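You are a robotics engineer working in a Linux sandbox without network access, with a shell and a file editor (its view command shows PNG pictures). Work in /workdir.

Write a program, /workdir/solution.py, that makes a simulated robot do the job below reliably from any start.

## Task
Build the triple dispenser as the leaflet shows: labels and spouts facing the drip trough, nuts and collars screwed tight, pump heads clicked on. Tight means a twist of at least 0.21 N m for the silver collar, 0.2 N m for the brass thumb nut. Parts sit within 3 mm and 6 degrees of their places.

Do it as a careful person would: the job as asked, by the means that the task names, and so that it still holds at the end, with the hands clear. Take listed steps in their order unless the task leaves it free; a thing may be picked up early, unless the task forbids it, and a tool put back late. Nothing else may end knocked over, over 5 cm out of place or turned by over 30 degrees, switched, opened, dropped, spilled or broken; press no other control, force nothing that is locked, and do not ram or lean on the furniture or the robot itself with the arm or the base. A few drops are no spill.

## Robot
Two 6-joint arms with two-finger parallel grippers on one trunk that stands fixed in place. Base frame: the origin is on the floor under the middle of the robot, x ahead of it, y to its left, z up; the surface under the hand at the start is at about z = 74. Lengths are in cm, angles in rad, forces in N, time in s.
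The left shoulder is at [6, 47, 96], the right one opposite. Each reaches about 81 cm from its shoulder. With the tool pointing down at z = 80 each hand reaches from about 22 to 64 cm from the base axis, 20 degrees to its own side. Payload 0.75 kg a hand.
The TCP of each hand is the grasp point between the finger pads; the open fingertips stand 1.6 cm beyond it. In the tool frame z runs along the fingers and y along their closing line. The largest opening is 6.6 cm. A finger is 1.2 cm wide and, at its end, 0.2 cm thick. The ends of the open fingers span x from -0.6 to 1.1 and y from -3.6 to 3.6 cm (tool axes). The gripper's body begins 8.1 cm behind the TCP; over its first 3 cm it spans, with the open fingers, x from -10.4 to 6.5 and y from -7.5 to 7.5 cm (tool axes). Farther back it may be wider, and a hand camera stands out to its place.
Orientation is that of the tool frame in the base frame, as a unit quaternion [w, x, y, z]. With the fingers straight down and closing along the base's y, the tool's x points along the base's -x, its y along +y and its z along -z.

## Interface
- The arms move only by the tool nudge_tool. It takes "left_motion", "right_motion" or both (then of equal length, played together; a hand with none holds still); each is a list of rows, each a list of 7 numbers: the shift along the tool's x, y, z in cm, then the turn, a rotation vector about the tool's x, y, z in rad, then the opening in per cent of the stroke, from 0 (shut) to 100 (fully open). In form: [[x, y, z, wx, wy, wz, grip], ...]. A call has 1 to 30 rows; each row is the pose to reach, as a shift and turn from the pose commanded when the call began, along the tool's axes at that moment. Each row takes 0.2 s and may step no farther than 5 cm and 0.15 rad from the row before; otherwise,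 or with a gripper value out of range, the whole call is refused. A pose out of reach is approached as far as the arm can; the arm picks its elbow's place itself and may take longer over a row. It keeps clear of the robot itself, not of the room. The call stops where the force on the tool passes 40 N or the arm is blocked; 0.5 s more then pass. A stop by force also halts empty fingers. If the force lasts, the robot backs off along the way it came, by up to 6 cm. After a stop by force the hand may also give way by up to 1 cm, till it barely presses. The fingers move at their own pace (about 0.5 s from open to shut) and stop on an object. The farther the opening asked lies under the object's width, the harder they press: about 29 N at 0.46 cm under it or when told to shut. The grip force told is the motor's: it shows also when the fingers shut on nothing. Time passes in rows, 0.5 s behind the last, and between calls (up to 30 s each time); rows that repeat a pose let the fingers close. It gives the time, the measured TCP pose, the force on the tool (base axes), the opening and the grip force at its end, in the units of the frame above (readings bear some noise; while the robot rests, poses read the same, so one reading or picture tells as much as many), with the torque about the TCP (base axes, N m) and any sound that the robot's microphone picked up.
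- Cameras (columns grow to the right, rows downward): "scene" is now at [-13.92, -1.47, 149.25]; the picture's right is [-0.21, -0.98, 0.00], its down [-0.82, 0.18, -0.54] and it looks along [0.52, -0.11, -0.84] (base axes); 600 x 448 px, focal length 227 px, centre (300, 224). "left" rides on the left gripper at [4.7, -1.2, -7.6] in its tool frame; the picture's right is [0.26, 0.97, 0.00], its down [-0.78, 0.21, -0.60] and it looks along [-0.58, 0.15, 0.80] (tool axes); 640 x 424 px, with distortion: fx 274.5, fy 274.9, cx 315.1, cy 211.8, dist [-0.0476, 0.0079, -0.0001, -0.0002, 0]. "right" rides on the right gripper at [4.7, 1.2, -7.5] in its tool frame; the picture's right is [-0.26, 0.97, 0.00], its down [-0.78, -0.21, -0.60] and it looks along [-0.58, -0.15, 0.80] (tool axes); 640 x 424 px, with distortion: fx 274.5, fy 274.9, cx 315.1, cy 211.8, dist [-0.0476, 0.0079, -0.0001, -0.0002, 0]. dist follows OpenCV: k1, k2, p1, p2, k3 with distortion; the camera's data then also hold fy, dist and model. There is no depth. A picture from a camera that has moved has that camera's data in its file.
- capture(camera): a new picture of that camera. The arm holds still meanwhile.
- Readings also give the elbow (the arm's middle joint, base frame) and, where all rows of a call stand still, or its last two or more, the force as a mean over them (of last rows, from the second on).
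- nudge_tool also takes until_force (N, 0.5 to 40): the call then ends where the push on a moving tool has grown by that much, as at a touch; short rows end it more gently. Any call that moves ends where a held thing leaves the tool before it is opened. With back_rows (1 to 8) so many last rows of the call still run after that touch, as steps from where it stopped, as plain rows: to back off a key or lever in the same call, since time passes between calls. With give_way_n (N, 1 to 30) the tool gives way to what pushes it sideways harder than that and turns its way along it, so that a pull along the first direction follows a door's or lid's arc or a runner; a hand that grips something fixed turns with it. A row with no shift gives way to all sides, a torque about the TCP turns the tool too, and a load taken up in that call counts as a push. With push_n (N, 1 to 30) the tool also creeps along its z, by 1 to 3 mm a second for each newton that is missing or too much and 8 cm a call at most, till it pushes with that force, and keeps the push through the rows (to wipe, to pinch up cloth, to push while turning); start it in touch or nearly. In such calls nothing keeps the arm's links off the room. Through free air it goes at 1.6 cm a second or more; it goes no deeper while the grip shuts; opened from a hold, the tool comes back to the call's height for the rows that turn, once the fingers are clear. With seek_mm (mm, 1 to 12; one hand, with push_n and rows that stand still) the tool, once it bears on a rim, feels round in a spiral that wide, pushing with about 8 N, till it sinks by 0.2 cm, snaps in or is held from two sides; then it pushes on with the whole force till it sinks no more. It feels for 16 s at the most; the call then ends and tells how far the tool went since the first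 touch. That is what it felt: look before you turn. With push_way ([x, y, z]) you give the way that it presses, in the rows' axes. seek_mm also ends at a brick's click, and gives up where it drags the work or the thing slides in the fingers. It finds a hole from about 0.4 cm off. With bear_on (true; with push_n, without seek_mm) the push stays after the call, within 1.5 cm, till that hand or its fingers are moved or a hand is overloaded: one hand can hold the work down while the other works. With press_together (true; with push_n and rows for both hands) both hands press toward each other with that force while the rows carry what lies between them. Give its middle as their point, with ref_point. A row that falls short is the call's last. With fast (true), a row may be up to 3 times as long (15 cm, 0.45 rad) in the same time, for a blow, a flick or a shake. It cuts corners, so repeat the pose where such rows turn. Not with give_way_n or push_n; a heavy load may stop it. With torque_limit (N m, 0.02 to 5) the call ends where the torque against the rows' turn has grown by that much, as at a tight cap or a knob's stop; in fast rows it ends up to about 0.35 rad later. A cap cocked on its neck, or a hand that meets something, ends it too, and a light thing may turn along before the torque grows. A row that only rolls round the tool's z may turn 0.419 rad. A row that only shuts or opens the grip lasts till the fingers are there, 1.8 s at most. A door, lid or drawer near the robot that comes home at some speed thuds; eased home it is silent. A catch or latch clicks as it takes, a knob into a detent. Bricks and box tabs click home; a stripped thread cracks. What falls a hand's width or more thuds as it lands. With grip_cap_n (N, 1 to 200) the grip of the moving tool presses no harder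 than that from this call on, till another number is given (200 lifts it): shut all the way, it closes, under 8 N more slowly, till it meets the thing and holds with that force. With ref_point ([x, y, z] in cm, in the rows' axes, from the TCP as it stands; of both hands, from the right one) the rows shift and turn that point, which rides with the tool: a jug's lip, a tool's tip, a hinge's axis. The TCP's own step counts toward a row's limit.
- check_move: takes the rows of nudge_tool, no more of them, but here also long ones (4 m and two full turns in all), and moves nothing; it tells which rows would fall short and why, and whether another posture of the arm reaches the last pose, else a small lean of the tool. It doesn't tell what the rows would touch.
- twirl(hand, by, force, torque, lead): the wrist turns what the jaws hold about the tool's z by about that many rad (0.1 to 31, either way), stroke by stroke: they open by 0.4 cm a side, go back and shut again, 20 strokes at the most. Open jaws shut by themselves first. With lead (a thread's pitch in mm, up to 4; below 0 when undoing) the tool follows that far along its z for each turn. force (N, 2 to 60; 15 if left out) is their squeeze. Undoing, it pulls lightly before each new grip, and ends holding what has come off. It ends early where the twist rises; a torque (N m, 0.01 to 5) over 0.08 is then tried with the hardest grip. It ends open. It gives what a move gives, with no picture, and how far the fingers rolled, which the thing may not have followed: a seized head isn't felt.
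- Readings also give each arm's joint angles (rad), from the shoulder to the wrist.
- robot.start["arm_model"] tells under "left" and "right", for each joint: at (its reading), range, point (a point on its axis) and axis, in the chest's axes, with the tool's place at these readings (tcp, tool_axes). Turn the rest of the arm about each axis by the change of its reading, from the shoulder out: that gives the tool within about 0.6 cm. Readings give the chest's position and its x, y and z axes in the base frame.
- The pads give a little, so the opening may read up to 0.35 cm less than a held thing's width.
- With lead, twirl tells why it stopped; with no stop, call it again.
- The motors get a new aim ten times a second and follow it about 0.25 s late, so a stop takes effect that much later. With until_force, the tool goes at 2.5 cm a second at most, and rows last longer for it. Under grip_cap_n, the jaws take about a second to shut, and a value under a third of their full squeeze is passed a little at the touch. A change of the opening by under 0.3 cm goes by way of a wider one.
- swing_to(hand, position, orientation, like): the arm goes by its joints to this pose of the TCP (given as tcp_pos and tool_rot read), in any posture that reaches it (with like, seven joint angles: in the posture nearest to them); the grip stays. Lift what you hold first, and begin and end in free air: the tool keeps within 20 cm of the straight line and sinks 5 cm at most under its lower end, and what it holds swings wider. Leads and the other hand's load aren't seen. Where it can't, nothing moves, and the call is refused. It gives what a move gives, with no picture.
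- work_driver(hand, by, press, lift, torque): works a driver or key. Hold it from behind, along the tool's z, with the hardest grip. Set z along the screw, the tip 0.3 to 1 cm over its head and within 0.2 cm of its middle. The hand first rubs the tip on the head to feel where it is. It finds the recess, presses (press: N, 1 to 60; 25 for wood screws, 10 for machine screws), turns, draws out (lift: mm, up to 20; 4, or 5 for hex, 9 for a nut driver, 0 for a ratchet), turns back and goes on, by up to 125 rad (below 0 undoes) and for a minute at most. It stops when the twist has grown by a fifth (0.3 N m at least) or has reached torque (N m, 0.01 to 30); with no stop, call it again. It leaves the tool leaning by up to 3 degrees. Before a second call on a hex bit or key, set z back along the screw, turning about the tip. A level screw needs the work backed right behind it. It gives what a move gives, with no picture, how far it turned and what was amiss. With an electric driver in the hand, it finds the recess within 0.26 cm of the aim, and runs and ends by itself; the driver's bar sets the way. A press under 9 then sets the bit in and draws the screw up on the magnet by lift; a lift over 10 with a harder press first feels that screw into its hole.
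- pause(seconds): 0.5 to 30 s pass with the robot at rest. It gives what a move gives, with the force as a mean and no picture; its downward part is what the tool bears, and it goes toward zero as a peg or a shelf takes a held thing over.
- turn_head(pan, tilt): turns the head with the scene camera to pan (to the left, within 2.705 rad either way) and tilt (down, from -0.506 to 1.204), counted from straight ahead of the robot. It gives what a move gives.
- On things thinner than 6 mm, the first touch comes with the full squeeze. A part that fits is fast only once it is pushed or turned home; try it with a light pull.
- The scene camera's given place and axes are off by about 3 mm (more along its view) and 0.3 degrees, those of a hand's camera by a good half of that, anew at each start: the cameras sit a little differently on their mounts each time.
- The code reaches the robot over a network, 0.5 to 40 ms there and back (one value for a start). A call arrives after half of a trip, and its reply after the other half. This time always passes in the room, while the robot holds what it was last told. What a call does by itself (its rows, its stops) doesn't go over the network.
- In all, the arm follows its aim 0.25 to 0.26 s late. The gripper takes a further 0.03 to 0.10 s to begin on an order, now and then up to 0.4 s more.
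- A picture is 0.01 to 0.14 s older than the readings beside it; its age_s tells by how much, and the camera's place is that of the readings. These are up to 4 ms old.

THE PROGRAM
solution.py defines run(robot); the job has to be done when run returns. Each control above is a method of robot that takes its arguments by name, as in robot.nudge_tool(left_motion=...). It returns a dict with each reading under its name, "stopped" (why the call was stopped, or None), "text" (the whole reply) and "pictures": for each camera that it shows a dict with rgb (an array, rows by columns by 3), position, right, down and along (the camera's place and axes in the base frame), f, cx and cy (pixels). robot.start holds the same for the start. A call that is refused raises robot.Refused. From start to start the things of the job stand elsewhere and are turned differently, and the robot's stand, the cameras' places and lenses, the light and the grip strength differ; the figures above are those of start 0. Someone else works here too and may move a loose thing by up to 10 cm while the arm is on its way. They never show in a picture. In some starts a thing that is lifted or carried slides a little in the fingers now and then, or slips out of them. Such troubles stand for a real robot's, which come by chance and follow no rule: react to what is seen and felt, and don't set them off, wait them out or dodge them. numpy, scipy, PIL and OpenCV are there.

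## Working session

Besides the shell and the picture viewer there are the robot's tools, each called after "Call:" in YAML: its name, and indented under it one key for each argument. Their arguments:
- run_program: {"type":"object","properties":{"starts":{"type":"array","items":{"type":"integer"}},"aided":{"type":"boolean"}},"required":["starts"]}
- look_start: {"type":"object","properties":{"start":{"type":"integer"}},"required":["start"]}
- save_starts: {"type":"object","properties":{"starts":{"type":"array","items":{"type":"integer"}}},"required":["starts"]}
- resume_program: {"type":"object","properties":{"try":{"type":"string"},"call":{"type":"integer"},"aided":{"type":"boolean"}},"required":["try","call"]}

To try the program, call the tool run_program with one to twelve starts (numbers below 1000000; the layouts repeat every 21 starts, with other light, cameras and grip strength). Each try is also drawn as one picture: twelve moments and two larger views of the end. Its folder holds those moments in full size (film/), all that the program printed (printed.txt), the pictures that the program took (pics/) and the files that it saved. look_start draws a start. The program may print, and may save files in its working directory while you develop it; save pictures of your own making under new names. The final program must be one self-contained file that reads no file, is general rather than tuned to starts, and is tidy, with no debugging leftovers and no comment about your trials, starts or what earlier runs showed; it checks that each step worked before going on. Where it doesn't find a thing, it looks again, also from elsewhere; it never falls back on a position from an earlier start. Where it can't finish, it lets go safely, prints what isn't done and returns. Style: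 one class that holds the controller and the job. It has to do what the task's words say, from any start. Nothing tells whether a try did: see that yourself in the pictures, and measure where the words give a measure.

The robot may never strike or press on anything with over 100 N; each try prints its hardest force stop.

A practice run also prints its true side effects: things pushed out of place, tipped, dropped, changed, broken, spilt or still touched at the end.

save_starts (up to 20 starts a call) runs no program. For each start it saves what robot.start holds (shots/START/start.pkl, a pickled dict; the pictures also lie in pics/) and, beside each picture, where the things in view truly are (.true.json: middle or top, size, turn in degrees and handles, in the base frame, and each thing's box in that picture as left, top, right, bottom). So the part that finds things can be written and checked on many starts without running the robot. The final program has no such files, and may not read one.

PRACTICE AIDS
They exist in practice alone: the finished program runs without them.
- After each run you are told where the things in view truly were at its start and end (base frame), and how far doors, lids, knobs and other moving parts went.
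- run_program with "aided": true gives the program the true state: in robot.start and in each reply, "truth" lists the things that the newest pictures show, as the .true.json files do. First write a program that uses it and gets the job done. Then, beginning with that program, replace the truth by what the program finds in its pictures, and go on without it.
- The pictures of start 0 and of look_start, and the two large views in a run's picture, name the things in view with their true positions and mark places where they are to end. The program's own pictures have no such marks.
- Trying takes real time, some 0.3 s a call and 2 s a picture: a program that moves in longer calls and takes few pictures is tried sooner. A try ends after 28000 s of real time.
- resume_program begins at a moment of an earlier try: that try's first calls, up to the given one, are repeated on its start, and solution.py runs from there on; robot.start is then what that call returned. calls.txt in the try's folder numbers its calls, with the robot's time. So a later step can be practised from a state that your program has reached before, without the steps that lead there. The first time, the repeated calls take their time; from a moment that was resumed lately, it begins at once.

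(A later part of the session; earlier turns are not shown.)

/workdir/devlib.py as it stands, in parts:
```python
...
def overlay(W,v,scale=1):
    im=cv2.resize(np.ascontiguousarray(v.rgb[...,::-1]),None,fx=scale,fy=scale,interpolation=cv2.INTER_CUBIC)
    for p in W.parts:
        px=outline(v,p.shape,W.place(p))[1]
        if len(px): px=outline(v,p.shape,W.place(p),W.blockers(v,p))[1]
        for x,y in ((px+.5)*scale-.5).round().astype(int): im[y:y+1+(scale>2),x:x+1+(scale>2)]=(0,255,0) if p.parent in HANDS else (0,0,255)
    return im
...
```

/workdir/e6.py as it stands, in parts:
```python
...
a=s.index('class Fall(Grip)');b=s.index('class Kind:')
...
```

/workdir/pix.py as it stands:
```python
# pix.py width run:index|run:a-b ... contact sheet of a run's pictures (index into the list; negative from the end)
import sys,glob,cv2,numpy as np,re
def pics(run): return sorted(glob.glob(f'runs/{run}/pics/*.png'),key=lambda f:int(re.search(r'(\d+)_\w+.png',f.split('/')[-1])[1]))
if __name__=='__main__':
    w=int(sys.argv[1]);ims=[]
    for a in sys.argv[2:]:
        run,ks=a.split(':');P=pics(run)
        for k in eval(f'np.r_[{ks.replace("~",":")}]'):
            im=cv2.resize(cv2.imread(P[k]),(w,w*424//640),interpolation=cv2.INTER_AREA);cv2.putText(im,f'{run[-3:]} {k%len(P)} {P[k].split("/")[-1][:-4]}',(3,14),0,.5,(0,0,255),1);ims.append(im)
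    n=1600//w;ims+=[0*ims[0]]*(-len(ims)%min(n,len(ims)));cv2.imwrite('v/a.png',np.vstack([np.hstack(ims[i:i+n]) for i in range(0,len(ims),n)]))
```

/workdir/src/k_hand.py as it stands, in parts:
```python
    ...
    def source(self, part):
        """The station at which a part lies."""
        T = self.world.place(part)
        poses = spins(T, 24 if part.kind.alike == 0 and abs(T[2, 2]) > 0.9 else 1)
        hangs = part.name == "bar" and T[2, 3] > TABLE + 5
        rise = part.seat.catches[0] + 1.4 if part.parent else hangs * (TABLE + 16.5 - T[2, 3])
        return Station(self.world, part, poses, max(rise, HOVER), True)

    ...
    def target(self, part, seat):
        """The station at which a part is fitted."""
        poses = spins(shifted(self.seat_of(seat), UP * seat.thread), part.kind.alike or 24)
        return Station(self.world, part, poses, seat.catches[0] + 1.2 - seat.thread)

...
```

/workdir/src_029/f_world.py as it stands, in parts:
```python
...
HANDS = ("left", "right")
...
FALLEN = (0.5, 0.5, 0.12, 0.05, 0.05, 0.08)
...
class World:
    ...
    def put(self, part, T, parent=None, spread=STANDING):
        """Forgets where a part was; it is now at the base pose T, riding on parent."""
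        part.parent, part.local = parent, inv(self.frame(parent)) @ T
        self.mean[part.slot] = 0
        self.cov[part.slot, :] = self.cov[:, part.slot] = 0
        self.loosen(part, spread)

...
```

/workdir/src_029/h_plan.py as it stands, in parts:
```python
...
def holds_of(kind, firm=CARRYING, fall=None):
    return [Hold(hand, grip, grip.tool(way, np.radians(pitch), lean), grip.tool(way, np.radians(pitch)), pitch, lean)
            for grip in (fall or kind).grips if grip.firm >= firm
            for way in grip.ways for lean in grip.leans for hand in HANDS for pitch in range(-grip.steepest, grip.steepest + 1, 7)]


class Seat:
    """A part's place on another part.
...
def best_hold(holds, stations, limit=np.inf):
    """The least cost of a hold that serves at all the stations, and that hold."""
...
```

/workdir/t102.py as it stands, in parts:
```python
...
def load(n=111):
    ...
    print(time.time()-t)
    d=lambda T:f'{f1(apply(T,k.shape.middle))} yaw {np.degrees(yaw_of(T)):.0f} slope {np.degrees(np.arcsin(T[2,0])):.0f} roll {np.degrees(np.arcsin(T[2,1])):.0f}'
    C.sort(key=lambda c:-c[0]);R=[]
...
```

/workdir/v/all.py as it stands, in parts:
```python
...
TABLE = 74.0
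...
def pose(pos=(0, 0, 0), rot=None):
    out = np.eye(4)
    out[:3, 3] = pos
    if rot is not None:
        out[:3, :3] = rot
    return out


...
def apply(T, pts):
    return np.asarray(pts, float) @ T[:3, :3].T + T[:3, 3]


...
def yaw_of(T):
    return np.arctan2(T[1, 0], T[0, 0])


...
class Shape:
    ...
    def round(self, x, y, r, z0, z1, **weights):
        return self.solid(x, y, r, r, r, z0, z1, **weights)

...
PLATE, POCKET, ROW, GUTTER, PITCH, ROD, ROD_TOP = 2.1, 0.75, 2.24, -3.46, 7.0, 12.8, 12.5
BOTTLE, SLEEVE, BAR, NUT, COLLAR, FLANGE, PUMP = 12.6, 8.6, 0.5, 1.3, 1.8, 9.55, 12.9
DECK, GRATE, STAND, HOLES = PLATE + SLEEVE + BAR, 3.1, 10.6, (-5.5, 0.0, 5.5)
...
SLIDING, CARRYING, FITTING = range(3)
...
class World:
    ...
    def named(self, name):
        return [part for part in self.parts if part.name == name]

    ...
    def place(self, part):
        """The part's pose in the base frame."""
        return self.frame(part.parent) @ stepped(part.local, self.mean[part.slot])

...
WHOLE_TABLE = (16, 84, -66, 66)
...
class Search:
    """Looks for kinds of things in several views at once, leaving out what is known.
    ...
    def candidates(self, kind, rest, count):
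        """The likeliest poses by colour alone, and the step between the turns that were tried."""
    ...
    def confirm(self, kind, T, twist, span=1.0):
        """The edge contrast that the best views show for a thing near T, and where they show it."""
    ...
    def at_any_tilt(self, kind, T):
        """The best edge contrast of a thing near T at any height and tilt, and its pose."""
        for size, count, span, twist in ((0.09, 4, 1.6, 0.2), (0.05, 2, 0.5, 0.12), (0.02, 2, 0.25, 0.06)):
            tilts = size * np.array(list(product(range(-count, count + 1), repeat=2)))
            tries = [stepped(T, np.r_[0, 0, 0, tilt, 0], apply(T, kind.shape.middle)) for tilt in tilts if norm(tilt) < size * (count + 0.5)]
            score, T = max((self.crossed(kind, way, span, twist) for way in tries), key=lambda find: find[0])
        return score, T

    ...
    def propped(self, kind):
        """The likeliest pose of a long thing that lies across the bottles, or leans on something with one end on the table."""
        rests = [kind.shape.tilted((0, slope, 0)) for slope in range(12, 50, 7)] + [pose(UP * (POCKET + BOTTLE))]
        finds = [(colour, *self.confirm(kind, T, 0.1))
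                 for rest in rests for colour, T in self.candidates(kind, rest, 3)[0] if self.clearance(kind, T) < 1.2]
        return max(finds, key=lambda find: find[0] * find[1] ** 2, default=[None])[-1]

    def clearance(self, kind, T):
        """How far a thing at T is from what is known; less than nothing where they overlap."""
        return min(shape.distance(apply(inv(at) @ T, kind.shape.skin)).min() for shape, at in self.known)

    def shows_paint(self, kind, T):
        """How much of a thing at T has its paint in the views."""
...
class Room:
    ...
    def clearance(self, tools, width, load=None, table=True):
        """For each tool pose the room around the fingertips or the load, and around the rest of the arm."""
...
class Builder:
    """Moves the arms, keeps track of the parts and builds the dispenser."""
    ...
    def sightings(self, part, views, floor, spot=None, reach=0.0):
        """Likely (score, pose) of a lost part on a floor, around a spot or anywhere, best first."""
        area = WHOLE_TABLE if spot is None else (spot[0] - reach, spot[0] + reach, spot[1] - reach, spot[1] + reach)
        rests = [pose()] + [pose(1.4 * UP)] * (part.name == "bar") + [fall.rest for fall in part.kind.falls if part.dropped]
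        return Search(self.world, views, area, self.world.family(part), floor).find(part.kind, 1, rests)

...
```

```bash
cd /workdir && cat > t110.py <<'E'
from t102 import *
W,V=load(118);g=W.named('grid')[0];k=g.kind;b=Builder.__new__(Builder);b.world=W;b.rack=W.parts[0];b.lost=[];g.dropped=True
d=lambda T:f'{f1(apply(T,k.shape.middle))} yaw {np.degrees(yaw_of(T)):.0f} up {f1(T[2,:3])}'
print(sorted(V),d(W.place(g)),[(p.name,f1(W.place(p)[:3,3])) for p in W.parts])
views=list(V.values());t=time.time()
S=Search(W,views,WHOLE_TABLE,[g])
for rest in [pose()]+[f.rest for f in k.falls]:
    print('rest',f1(rest[2]))
    C,step=S.candidates(k,rest,4)
    for c,T in C:
        e,at=S.confirm(k,T,step);print(f'  {c:.2f} e{e:.2f} paint {S.shows_paint(k,at):.2f} clear {S.clearance(k,at):.1f}',d(at))
print(time.time()-t)
E
python3 t110.py; rm -f v/a.png; python3 pix.py 500 029_start118:219~233~1
```

```text
[219, 220, 221, 222, 223, 224, 225, 226, 227, 228, 229, 230, 231, 232] [34.7 -25.7 75.7] yaw 85 up [0.0 0.0 1.0] [('rack', '[36.6 -9.2 74.0]'), ('leaflet', '[71.3 1.4 74.1]'), ('stand', '[59.2 -29.3 74.1]'), ('pump', '[58.1 -34.6 75.2]'), ('pump', '[59.1 -29.2 75.2]'), ('pump', '[60.1 -23.9 75.2]'), ('shampoo', '[62.6 20.3 74.0]'), ('body wash', '[57.5 48.4 74.0]'), ('trough', '[33.1 -9.3 74.8]'), ('grid', '[34.7 -25.7 74.0]'), ('bar', '[63.2 -2.9 75.4]'), ('rest', '[63.2 -3.0 74.0]'), ('nut', '[37.2 29.2 74.0]'), ('nut', '[51.8 21.0 74.0]'), ('conditioner', '[49.9 35.6 74.0]'), ('head', '[41.9 -43.7 74.0]'), ('head', '[52.5 -52.8 74.0]'), ('head', '[44.3 -28.3 74.0]'), ('sleeve', '[58.3 32.0 74.0]'), ('sleeve', '[42.2 31.8 74.0]'), ('collar', '[44.7 -34.8 74.0]'), ('collar', '[60.8 -43.6 74.0]'), ('collar', '[69.8 -23.2 74.0]')]
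rest [0.0 0.0 1.0 0.0]
  0.39 e0.35 paint 0.62 clear 8.5 [46.3 -64.1 75.7] yaw -0 up [0.0 0.0 1.0]
  0.39 e0.34 paint 0.58 clear 8.3 [46.2 -64.0 75.7] yaw 0 up [0.0 0.0 1.0]
  0.37 e0.33 paint 0.60 clear 8.4 [50.6 -64.1 75.7] yaw -0 up [0.0 0.0 1.0]
  0.37 e0.33 paint 0.55 clear 8.3 [50.6 -63.9 75.7] yaw 0 up [0.0 0.0 1.0]
rest [0.0 1.0 0.0 1.4]
  0.30 e0.47 paint 0.42 clear 0.4 [38.0 -34.8 75.4] yaw 102 up [0.0 1.0 0.0]
  0.26 e0.40 paint 0.45 clear -1.0 [37.5 -29.7 75.4] yaw -78 up [0.0 1.0 0.0]
  0.24 e0.35 paint 0.32 clear 0.5 [39.6 -39.9 75.4] yaw -79 up [-0.0 1.0 0.0]
  0.15 e0.41 paint 0.47 clear -1.0 [33.6 5.7 75.4] yaw -3 up [-0.0 1.0 0.0]
rest [0.0 0.9 -0.5 2.2]
  0.23 e0.57 paint 0.39 clear 0.5 [37.6 -35.1 75.4] yaw 102 up [0.0 0.9 -0.5]
  0.22 e0.48 paint 0.38 clear -0.9 [38.8 -33.0 75.4] yaw -78 up [0.0 0.9 -0.5]
  0.19 e0.47 paint 0.25 clear 0.6 [38.0 -37.4 75.4] yaw 102 up [-0.0 0.9 -0.5]
  0.13 e0.39 paint 0.16 clear -0.7 [76.2 -19.5 75.4] yaw -161 up [0.0 0.9 -0.5]
rest [0.0 0.0 -1.0 3.4]
  0.25 e0.47 paint 0.31 clear -0.0 [37.5 -34.9 75.7] yaw 102 up [0.0 0.0 -1.0]
  0.11 e0.36 paint 0.11 clear -0.4 [77.2 -19.4 75.7] yaw 21 up [-0.0 0.0 -1.0]
  0.11 e0.21 paint 0.22 clear 10.2 [45.4 63.1 75.7] yaw 0 up [0.0 0.0 -1.0]
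4.263965845108032
```

View /workdir/v/a.png

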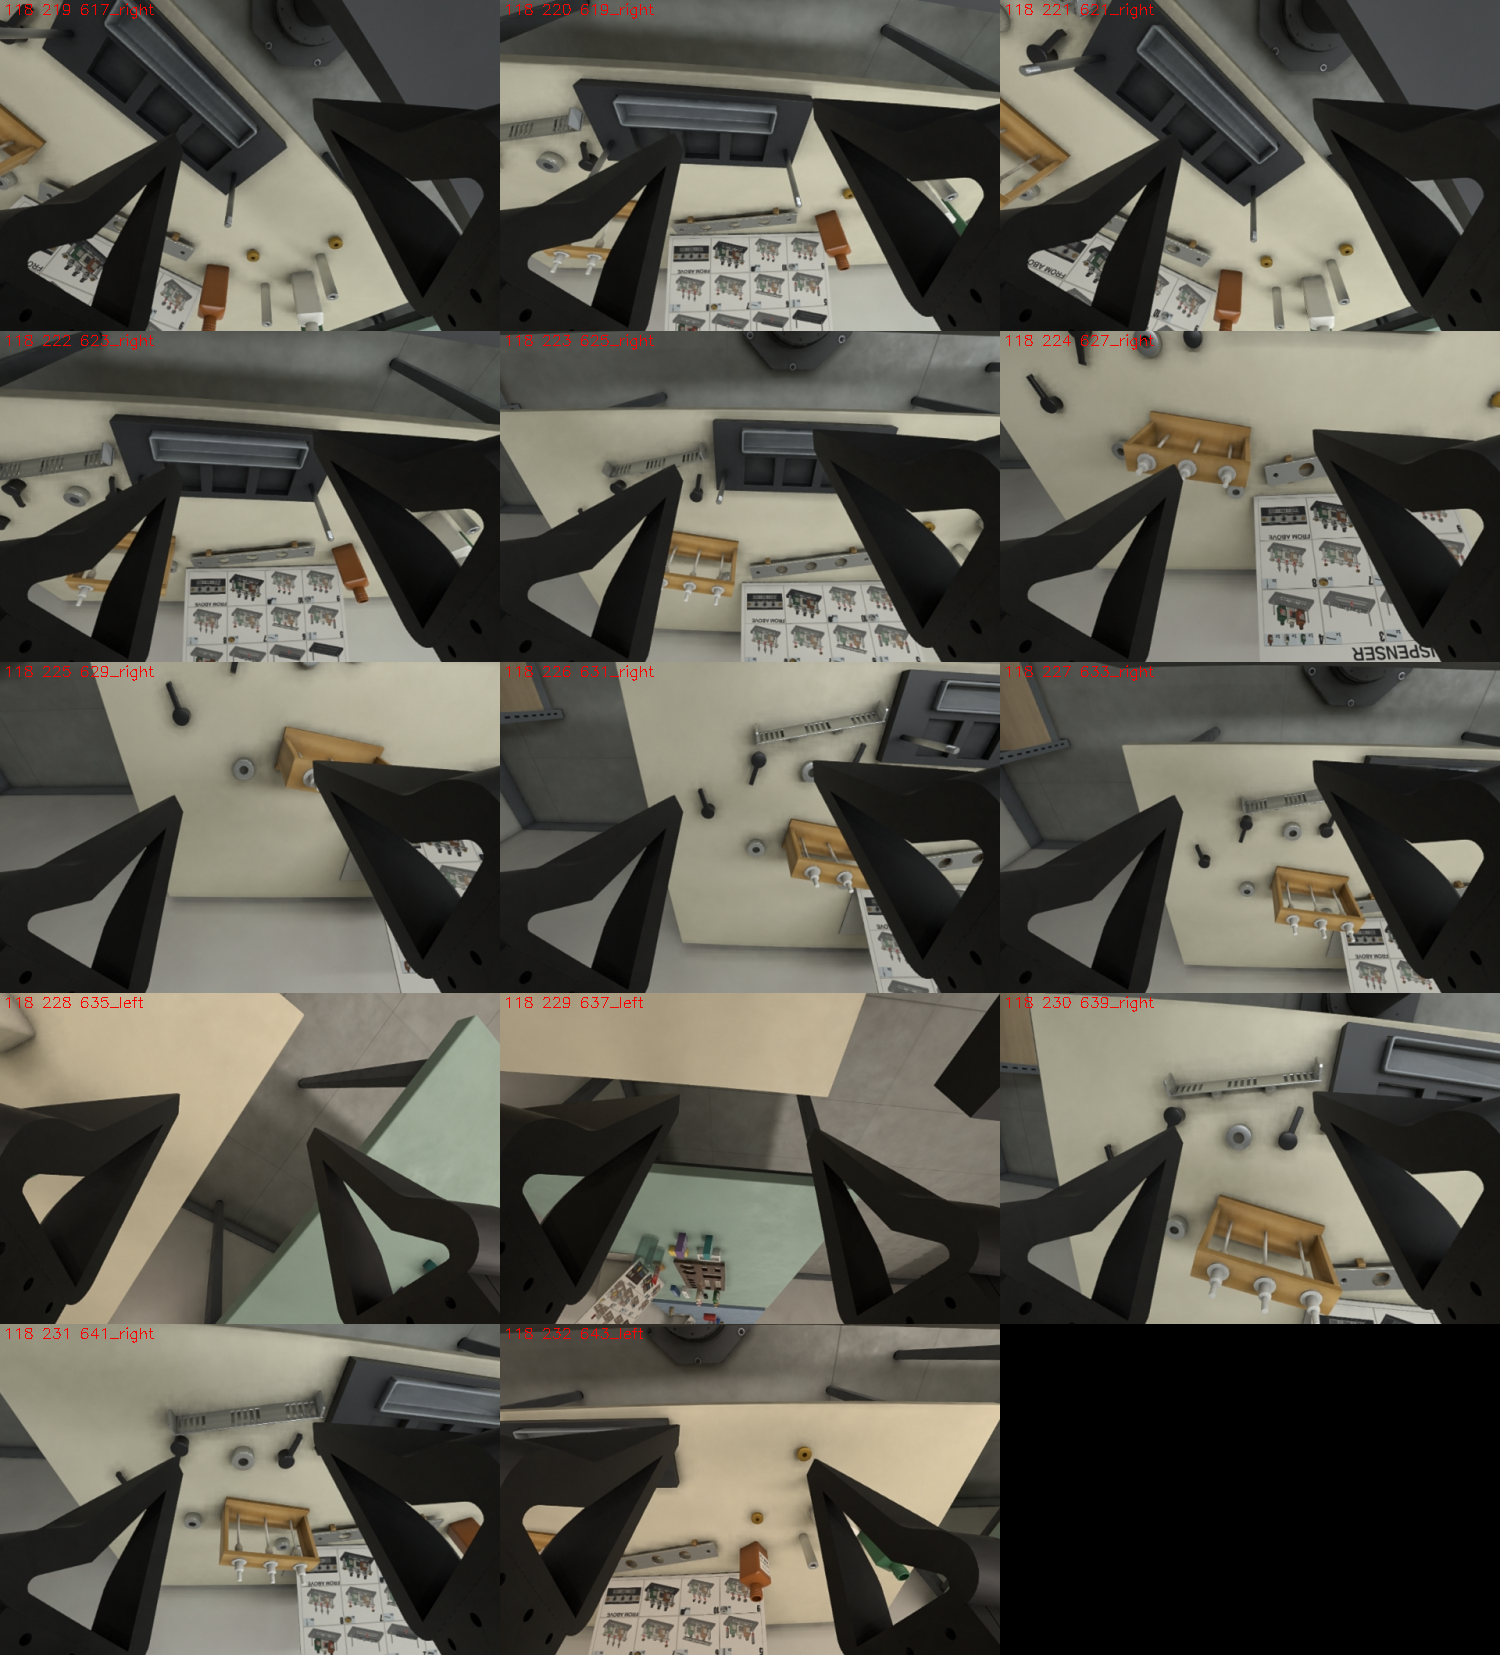

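```bash
cd /workdir && cat > t111.py <<'E'
from t102 import *
W,V=load(118);g=W.named('grid')[0];k=g.kind;b=Builder.__new__(Builder);b.world=W;b.rack=W.parts[0];b.lost=[];g.dropped=True
d=lambda T:f'{f1(apply(T,k.shape.middle))} yaw {np.degrees(yaw_of(T)):.0f} up {f1(T[2,:3])}'
for name,ids,fl,spot in (('close',(230,231),0,(37.6,-35)),('sweep',range(219,228),0,None),('deck',range(219,233),DECK,(36,-9)),('grate',range(219,233),GRATE,(36,-9)),('plate',range(219,233),PLATE,(36,-9)),('deck',(221,222),DECK,(36,-9)),('grate',(221,222),GRATE,(36,-9)),('plate',(221,222),PLATE,(36,-9))):
    views=[V[i] for i in ids];print(name,fl)
    S=Search(W,views,without=[g])
    for s,T in b.sightings(g,views,TABLE+fl,spot,14.5)[:3]: print(f'   {s:.2f} e {S.confirm(k,T,0.1)[0]:.2f} paint {S.shows_paint(k,T):.2f}',d(T))
views=[V[230],V[231]];S=Search(W,views,(23,52,-50,-20),[g])
for rest in [pose()]+[f.rest for f in k.falls]:
    C,step=S.candidates(k,rest,1)
    for c,T in C:
        e,at=S.confirm(k,T,step);print(f'  {c:.2f} e{e:.2f} paint {S.shows_paint(k,at):.2f} clear {S.clearance(k,at):.1f}',d(at))
g.local=b.sightings(g,views,TABLE,(37.6,-35),14.5)[0][1]
cv2.imwrite('v/a.png',np.vstack([cv2.resize(overlay(W,V[i])[40:200,160:480],None,fx=3,fy=3) for i in (230,231)]))
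E
rm -f v/a.png; python3 t111.py; sed -n '/def lose/,/^    def [a-k]/p' src/*.py | head -30; grep -n "def slide" -A32 src/d_view.py; grep -n "def outline" -A30 src/d_view.py
```

```text
close 0
   0.85 e 0.57 paint 0.44 [37.5 -34.9 75.4] yaw 102 up [-0.0 0.9 -0.5]
   0.65 e 0.46 paint 0.69 [36.9 -28.8 75.4] yaw 102 up [-0.0 1.0 0.0]
   0.39 e 0.38 paint 0.46 [39.1 -39.5 75.4] yaw 102 up [0.0 1.0 0.0]
sweep 0
   0.76 e 0.59 paint 0.31 [37.5 -35.2 75.4] yaw 102 up [0.0 0.9 -0.5]
   0.76 e 0.52 paint 0.42 [45.8 62.8 75.7] yaw 0 up [0.0 0.0 -1.0]
   0.58 e 0.44 paint 0.66 [74.1 -64.8 75.7] yaw -0 up [0.0 0.0 1.0]
deck 11.2
grate 3.1
   1.06 e 0.60 paint 0.67 [31.1 -9.2 78.5] yaw -91 up [-0.0 0.9 -0.5]
   0.88 e 0.57 paint 0.66 [32.5 -13.4 78.8] yaw 89 up [-0.0 0.0 -1.0]
   0.73 e 0.53 paint 0.23 [30.3 -4.2 78.5] yaw -91 up [-0.0 0.9 -0.5]
plate 2.1
   0.40 e 0.50 paint 0.30 [30.3 -11.0 77.5] yaw -101 up [0.0 0.9 -0.5]
   0.36 e 0.40 paint 0.26 [30.3 0.7 77.5] yaw -78 up [0.0 0.9 -0.5]
   0.33 e 0.34 paint 0.51 [34.6 -20.3 77.5] yaw -92 up [-0.0 0.9 -0.5]
deck 11.2
grate 3.1
   1.13 e 0.64 paint 0.83 [32.2 -10.5 78.8] yaw 89 up [0.0 0.0 -1.0]
   0.88 e 0.54 paint 0.58 [32.5 -13.0 78.8] yaw 89 up [-0.0 0.0 -1.0]
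   0.84 e 0.55 paint 0.20 [30.3 -3.9 78.5] yaw -90 up [-0.0 0.9 -0.5]
plate 2.1
   0.40 e 0.57 paint 0.29 [30.2 1.4 77.8] yaw 93 up [-0.0 0.0 -1.0]
   0.38 e 0.51 paint 0.01 [41.0 -9.5 77.5] yaw -90 up [-0.0 1.0 0.0]
   0.38 e 0.42 paint 0.44 [33.0 -19.2 77.8] yaw 92 up [-0.0 0.0 -1.0]
  0.32 e0.38 paint 0.42 clear 0.1 [37.4 -34.8 75.7] yaw 102 up [0.0 0.0 1.0]
  0.41 e0.50 paint 0.61 clear 0.4 [38.0 -34.6 75.4] yaw 102 up [0.0 1.0 0.0]
  0.29 e0.48 paint 0.47 clear -0.5 [39.1 -33.8 75.4] yaw -78 up [0.0 0.9 -0.5]
  0.32 e0.45 paint 0.39 clear -0.2 [37.7 -35.0 75.7] yaw 102 up [0.0 0.0 -1.0]
    def lose(self, part):
        """Notes that a part has to be sought; a lost load is first thought to be under the hand."""
        world = self.world
        part = part.parent if part.parent in world.named("stand") else part
        T, seat = world.place(part), part.seat
        if part.parent in HANDS or part.kind.fall_of(T):
            part.dropped = bool(part.kind.falls)
        if part.parent in HANDS:
            if seat is not None and norm(gap(T, self.seat_of(seat))[:2]) < 1.3:
                world.put(part, self.goal_for(part, self.seat_of(seat), seat.thread) @ part.local, seat.parent)
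            elif norm(gap(T, part.origin[0])[:2]) < (1.0 if part.origin[1] is None else 2.5):
                world.put(part, *part.origin)
            else:
                world.put(part, standing(*apply(T, part.shape.middle)[:2], yaw_of(T)))
        if part not in self.lost:
            self.lost.append(part)

    # -------------------------------------------------------------- moving

    def drive(self, hand, targets, learn=True, **options):
199:def slide(view, kind, T, span, twist, edges):
200-    """Score and pose of a thing with these edges that may have moved by span and turned by twist on its level."""
201-    cell = max(1.3 * norm(T[:3, 3] - view.T[:3, 3]) / view.focal[0], span / 18)
202-    size = kind.size if abs(T[2, 2]) < 0.9 else kind.length * (kind.alike > 0)
203-    turns = min(int(np.ceil(twist * size / cell)), 5)
204-    axes = np.eye(6)
205-    steps = [(axes[0] * cell, int(np.ceil(span / cell))), (axes[1] * cell, int(np.ceil(span / cell))),
206-             (axes[5] * twist / max(turns, 1), turns)]
207-    pivot = apply(T, kind.shape.middle)
208-    score, step = match(view, edges, steps, pivot)
209-    return score, stepped(T, step, pivot)
147:def outline(view, shape, T, blockers=()):
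148-    """The edge points of a shape at pose T that the view shows: points, pixels, normals, weights."""
149-    eye = view.T[:3, 3]
150-    local_eye = apply(inv(T), eye)
151-    local, tangents, weights = shape.edges(local_eye)
152-    points = apply(T, local)
153-    seen = apply(inv(view.T), points)
154-    pixels = view.pixels(seen)
155-    ahead = view.pixels(seen + 0.02 * tangents @ (view.T[:3, :3].T @ T[:3, :3]).T) - pixels
156-    length = np.hypot(*ahead.T)
157-    keep = np.flatnonzero((seen[:, 2] > 1) & view.shows(pixels) & (length > 1e-4))
158-    if len(shape.solids) and len(keep):
159-        keep = keep[~shape.hides(local_eye, local[keep])]
160-    for other, at in blockers:
161-        if len(keep):
162-            back = inv(at)
163-            keep = keep[~other.hides(apply(back, eye), apply(back, points[keep]), -0.05)]
164-    normals = np.c_[-ahead[keep, 1], ahead[keep, 0]] / length[keep, None]
165-    slant = np.minimum(1, length[keep] * seen[keep, 2] / (0.02 * view.focal[0]) * 1.5)
166-    return points[keep], pixels[keep], normals, weights[keep] * slant
167-
168-
169-def pull(view, points, normals, pivot):
170-    """How far edge points move along their normals for a step of their body about a pivot."""
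171-    seen = apply(inv(view.T), points)
172-    scale = normals * view.focal / seen[:, 2:]
173-    force = np.c_[scale, -(scale * seen[:, :2]).sum(1) / seen[:, 2]] @ view.T[:3, :3].T
174-    return np.c_[force, np.cross(points - pivot, force)]
175-
176-
177-def match(view, edges, steps, pivot):
```

View /workdir/v/a.png

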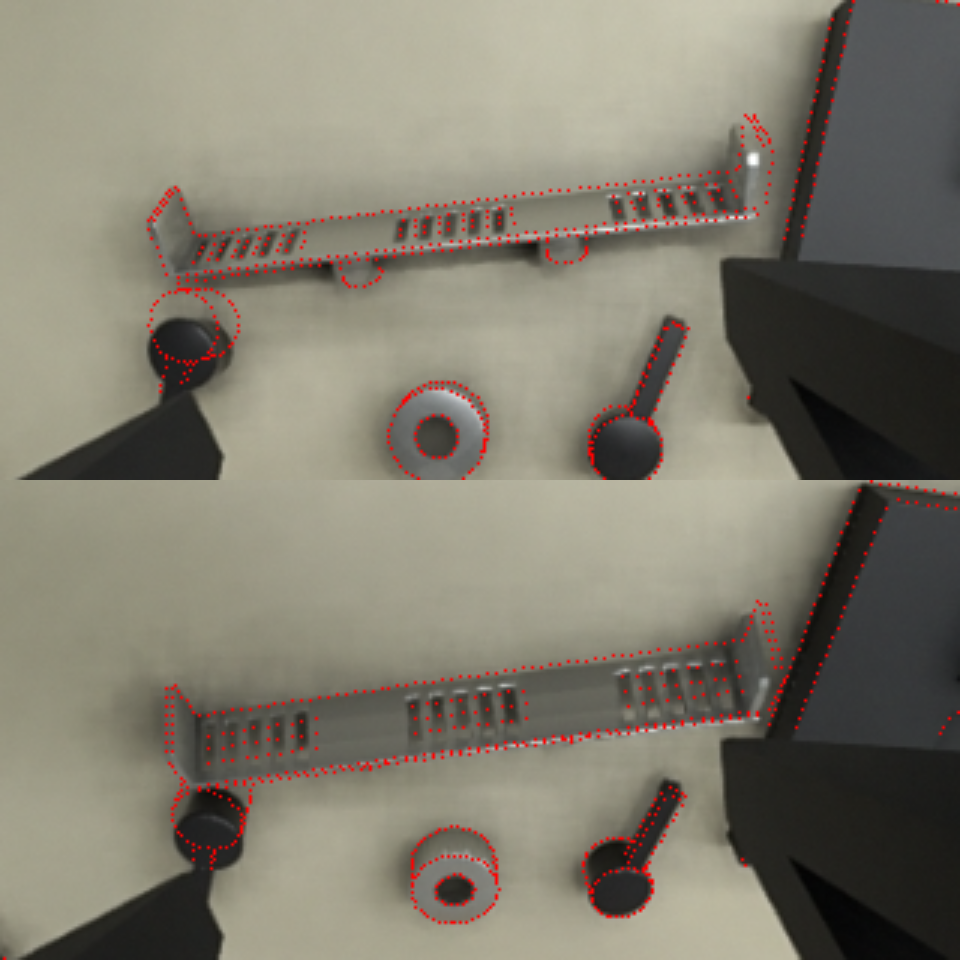

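```bash
cd /workdir; grep -n "doubts" src/f_world.py src/k_hand.py src/l_job.py src/i_ctrl.py src/h_plan.py; cat > t112.py <<'E'
from t102 import *
W,V=load(126);bar=W.named('bar')[0];k=bar.kind;b=Builder.__new__(Builder);b.world=W;b.rack=W.parts[0];b.lost=[];b.grip={h:100. for h in HANDS}
d=lambda T:f'{f1(apply(T,k.shape.middle))} yaw {np.degrees(yaw_of(T)):.0f} slope {np.degrees(np.arcsin(T[2,0])):.0f} roll {np.degrees(np.arcsin(T[2,1])):.0f}'
t=time.time();print('now',d(W.place(bar)))
T=Search(W,[V[i] for i in range(124,138)],without=[bar]).propped(k);print(T is not None and d(T),time.time()-t)
for T0 in (T,W.place(bar)):
  if T0 is None: continue
  for pair in ((187,188),):
    s,at=Search(W,[V[i] for i in pair],without=[bar]).at_any_tilt(k,T0);W.put(bar,at,None,FALLEN);print(pair,round(s,2),d(at))
    seat=bar.seat=Seat(b.rack, (0, ROW, DECK - BAR), [POCKET + BOTTLE - DECK + BAR, ROD_TOP - DECK + BAR]);src=b.source(bar)
    for st,hs in (([src,b.target(bar,seat)],holds_of(k,FITTING)),([src],holds_of(k)),([src],holds_of(k,SLIDING))):
        c,h=best_hold(hs,st);print(round(c,1),h and (h.hand,h.grip.spot,h.pitch,h.grip.firm),src.rise)
print(time.time()-t)
cv2.imwrite('v/a.png',np.vstack([np.hstack([overlay(W,V[i]) for i in p]) for p in ((124,125),(187,188))]))
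E
rm -f v/a.png; timeout 100 python3 t112.py; cut -c1-150 runs/029_start126/printed.txt
```

```text
src/f_world.py:63:        self.misses, self.doubts = [], 0
src/k_hand.py:36:        part.origin, part.misses, part.doubts, part.turned = (T, part.parent), [], 0, 0.0
src/k_hand.py:348:        part.doubts = 0
now [63.1 -6.8 75.6] yaw 91 slope -0 roll 0
[40.4 -8.1 83.6] yaw -88 slope -40 roll 0 10.903583288192749
(187, 188) 0.38 [40.7 -7.9 82.2] yaw -76 slope -50 roll 5
4.5 ('right', array([-3.5,  0. ,  0.3]), 35, 2) 8.506861737781705
4.2 ('right', array([-3.5,  0. ,  0.3]), 35, 2) 8.506861737781705
0.3 ('right', array([-13.3,   0. ,   0.3]), 0, 0) 8.506861737781705
(187, 188) 0.43 [64.8 -7.3 75.1] yaw 86 slope -3 roll -22
2.5 ('right', array([-3.5,  0. ,  0.3]), 21, 2) 3.5
2.3 ('right', array([-3.5,  0. ,  0.3]), 21, 2) 3.5
0.1 ('right', array([-13.3,   0. ,   0.3]), 0, 0) 3.5
18.837339639663696
Trouble: the bar slipped from the fingers.
Trouble: the bar is not where it should be.
Trouble: the bar is not where it should be.
Trouble: the bar is not where it should be.
Trouble: there is no way to move the bar.
Trouble: there is no way to move the bar.
Trouble: there is no way to move the bar.
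Trouble: there is no way to move the bar.
Trouble: there is no way to move the bar.
Trouble: there is no way to move the bar.
Giving up: there is no way to move the bar.
Not fitted: 1 x bar, 2 x nut, 3 x pump, 3 x collar, 3 x head
```

View /workdir/v/a.png

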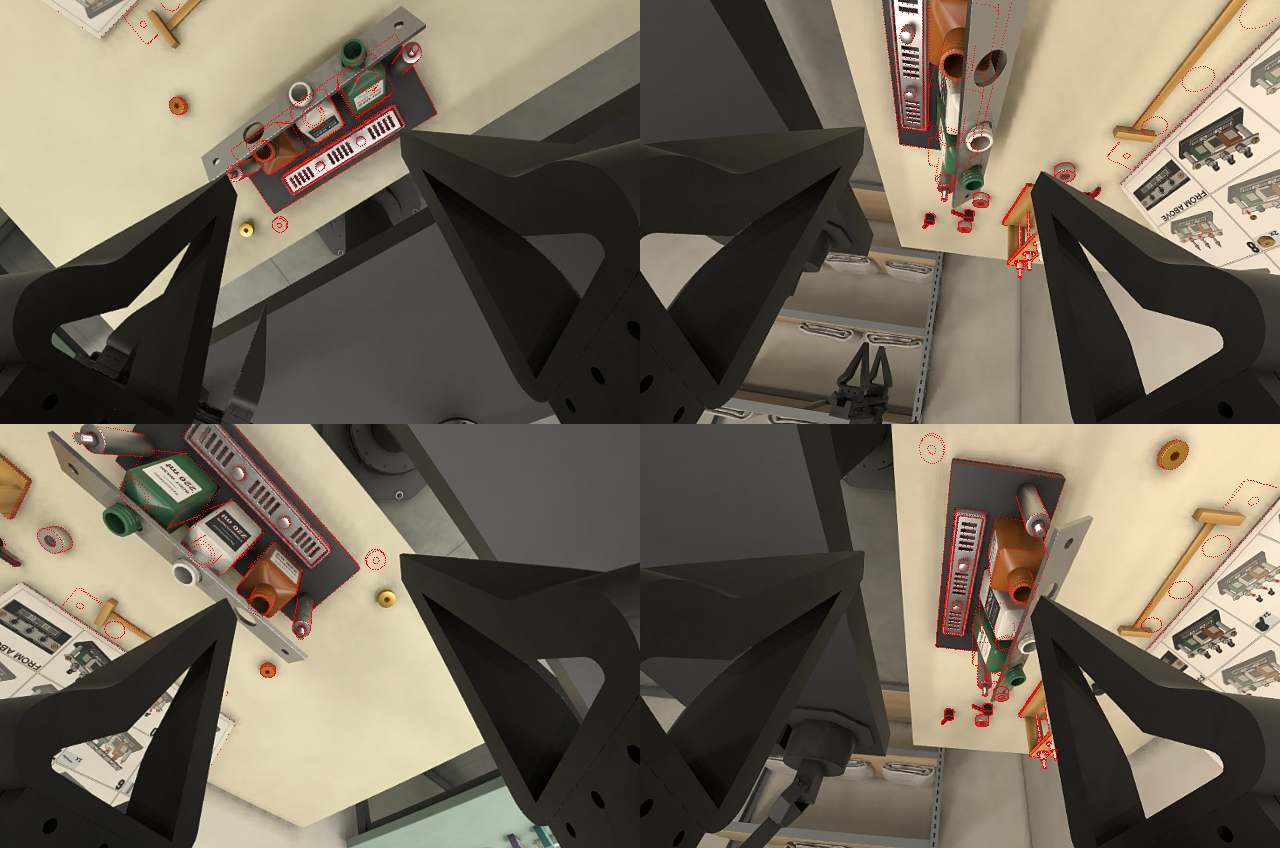

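```bash
cd /workdir && python3 - <<'E'
import re
for f,names in (('k_hand',('source','grasp','fetch')),('l_job',('uncover','ease','drag','persist','fit','mount'))):
    s=open(f'src/{f}.py').read()
    print(f,re.findall(r'def (\w+)',s))
    for n in names:
        m=re.search(r'    def %s\(.*?(?=\n    def |\n    # ---|\Z)'%n,s,re.S)
        if m: print(m.group(0))
E
```

```text
k_hand ['source', 'grasp', 'goal_for', 'handiest', 'release', 'set_down', 'right', 'plan', 'put_by', 'cost_of', 'seat_of', 'target', 'nearest_hand', 'height', 'lower', 'witness', 'align', 'wiggle', 'passes', 'peck', 'ends_in', 'seems_in', 'enter', 'insert', 'sits_wrong', 'fetch', 'around', 'stroke', 'screw']
    def source(self, part):
        """The station at which a part lies."""
        T = self.world.place(part)
        poses = spins(T, 24 if part.kind.alike == 0 and abs(T[2, 2]) > 0.9 else 1)
        hangs = part.name == "bar" and T[2, 3] > TABLE + 5
        rise = part.seat.catches[0] + 1.4 if part.parent else hangs * (TABLE + 16.5 - T[2, 3])
        return Station(self.world, part, poses, max(rise, HOVER), True)

    def grasp(self, part, hold, source, lift=True):
        """Shuts a hand on a part, and lifts it."""
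        world, hand, grip = self.world, hold.hand, hold.grip
        planned = world.place(part)
        tool = inv(planned) @ source.best(hold)[1] @ hold.tool
        part.misses.append((hand, planned @ tool))
        self.grip[hand] = 100 * grip.opening / OPEN
        self.travel(hand, shifted(planned @ tool, UP * HOVER))
        world.loosen(part, (0.15, 0.15, 0, 0, 0, 0.02) if part.parent is None else SEATED)
        for heights in ((HOVER - 0.7, 0.55), ()):
            self.check(hand, part)
            if norm(gap(planned, world.place(part))[:3]) > 1.5:
                raise Trouble(f"the {part.name} stands elsewhere")
            goal = world.place(part) @ tool
            goal = shifted(goal, UP * max(TABLE - 0.05 - apply(goal, np.vstack(finger_hulls(grip.opening)))[:, 2].min(), 0))
            if heights:
                self.sink(hand, [shifted(goal, UP * height) for height in heights], 0.5)
        self.settle(hand, goal, apply(inv(tool), grip.spot), 0.08)
        if world.tool(hand)[2, 3] - goal[2, 3] > grip.room - 0.15:
            raise self.missed(part, f"the fingers do not get around the {part.name}")
        if not -0.5 < self.set_grip(hand, 0) - grip.width < (1.0 if part.name == "bar" else 0.4):
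            self.set_grip(hand, grip.opening)
            raise self.missed(part, f"the {part.name} was not caught")
        T, tool = world.place(part), world.tool(hand)
        part.origin, part.misses, part.doubts, part.turned = (T, part.parent), [], 0, 0.0
        if lift:
            T = stepped(T, np.r_[0, 0, 0, gap(T @ hold.lifted, T @ hold.tool)[3:]], apply(T, grip.spot))
        world.put(part, shifted(T, -tool[:3, 1] * apply(inv(tool) @ T, grip.spot)[1]), hand, np.zeros(6))
        world.loosen(part, (0.08, 0.03, 0.05, 0.015, 0.02, 0.02), tool)
        part.grip = grip
        if lift:
            if part.name == "bar" and T[2, 2] < 0.95:
                # A steep bar would clamp whatever stands in one of its holes.
                self.sink(hand, [stepped(tool, 0.5 * np.r_[UP, np.cross(T[:3, 2], UP)], T[:3, 3])], 0.4, learn=False)
            self.rise(hand, source.rise)

    def fetch(self, part, seat):
        """Picks a part up in a way that suits its seat, by way of a handier spot if need be."""
        holds = holds_of(part.kind, FITTING)
        target = self.target(part, seat)
        costs = {hand: best_hold([hold for hold in holds if hold.hand == hand], [target])[0] for hand in HANDS}
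        least = min(costs.values())
        if least == np.inf:
            raise Trouble(f"the place of the {part.name} is out of reach")
        for detour in (4.0, 6.0, np.inf):
            if part.name not in BOTTLES or self.label_known(part):
                source = self.source(part)
                cost, hold = best_hold(holds, [source, target], np.inf if part.name == "pump" else least + detour)
                if hold is not None and (cost < least + detour or part.name == "pump"):
                    return self.grasp(part, hold, source)
            if part.name != "pump":
                before = self.world.place(part)
                self.uncover(part)
                if norm(gap(before, self.world.place(part))[:2]) < 3:
                    self.put_by(part, [hand for hand in HANDS if costs[hand] < least + 1.2], target=target)
        raise Trouble(f"the {part.name} cannot be brought to its place")

l_job ['persist', 'mend', 'recover', 'rack_home', 'in_the_way', 'lane', 'shove', 'uncover', 'ease', 'effort', 'drag', 'fit', 'fill', 'find_parts', 'assemble', 'return_stand', 'put_down', 'empty', 'work']
    def uncover(self, part):
        """Slides the pumps' stand aside if it keeps the hands from a part, and draws a far bar off its rest toward the robot."""
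        stand, T = self.world.named("stand")[0], self.world.place(part)
        if part.name == "bar" and T[2, 3] < TABLE + 1.8:
            self.ease(part, part, [standing(T[0, 3] - 7, T[1, 3] + aside, yaw_of(T)) for aside in (0, -2, 2)], 4)
        if norm(gap(stand.local, T)[:2]) < 22:
            for radius, bearable in ((3.6, 6), (8.5, 19)):
                self.ease(part, stand, [shifted(self.stand_at, radius * way[:3, 0]) for way in spins(pose(), 12)], bearable)

    def ease(self, part, thing, poses, bearable):
        """If a part is hard to pick up, slides a thing to the pose that helps most."""
        def effort(T):
            local, thing.local = thing.local, T
            cost = best_hold(holds_of(part.kind), [self.source(part)])[0]
            thing.local = local
            return min(cost, 20)

        if effort(thing.local) > bearable:
            options = [(effort(thing.local) - 1.5, None)]
            for T in poses:
                blocking = self.in_the_way(thing, [T, T], 0.6)
                if not any(near is part or near.name in FURNITURE for near in blocking):
                    options.append((effort(T) + len(blocking), T))
            T = min(options, key=lambda option: option[0])[1]
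            if T is not None:
                self.shove(thing, T, 0.6)

    def drag(self, thing, lane):
        """Slides a thing along a lane, as far as one hand can."""
        world, source = self.world, self.source(thing)
        for count in (7, 4, 2):
            hold = best_hold(holds_of(thing.kind, SLIDING), [source] + [Station(world, thing, [T], picking=True) for T in lane[1:count]])[1]
            if hold is not None:
                break
        else:
            raise Trouble(f"the {thing.name} is out of reach")
        self.grasp(thing, hold, source, False)
        hand, tools = hold.hand, [shifted(T, 0.2 * UP) @ inv(thing.local) for T in lane[1:count]]
        self.follow(hand, tools, 0.5, False, until_force=30)
        for _ in range(2):
            miss = gap(world.tool(hand), tools[-1]) * (1, 1, 0, 0, 0, 1)
            if norm(miss[:2]) > 0.7 or abs(miss[5]) > 0.06:
                beyond = miss * min(0.7, 1.2 / norm(miss[:2]))
                self.follow(hand, [stepped(tools[-1], beyond)], 0.4, False, until_force=30)
        now = world.place(thing)
        self.release(thing, standing(*now[:2, 3], yaw_of(now), lane[count - 1][2, 3]))
        self.rise(hand)
        self.grip[hand] = 100.0
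        self.rise(hand, 7.0)
        world.loosen(thing, (0.5, 0.5, 0, 0, 0, 0.1))
        self.check(hand, thing)

    def persist(self, action, *args):
        """Tries an action anew after each trouble."""
        for left in range(9, -1, -1):
            try:
                self.mend()
                return action(*args)
            except Trouble as trouble:
                self.recover(trouble)
                if not left:
                    raise

    def fit(self, part, seat):
        part.seat = seat
        if part.parent is not seat.parent or not seat.filled:
            if part.parent not in HANDS:
                self.fetch(part, seat)
            self.insert(part, seat)
        if seat.thread:
            self.screw(part, seat)
        part.fitted = True
```

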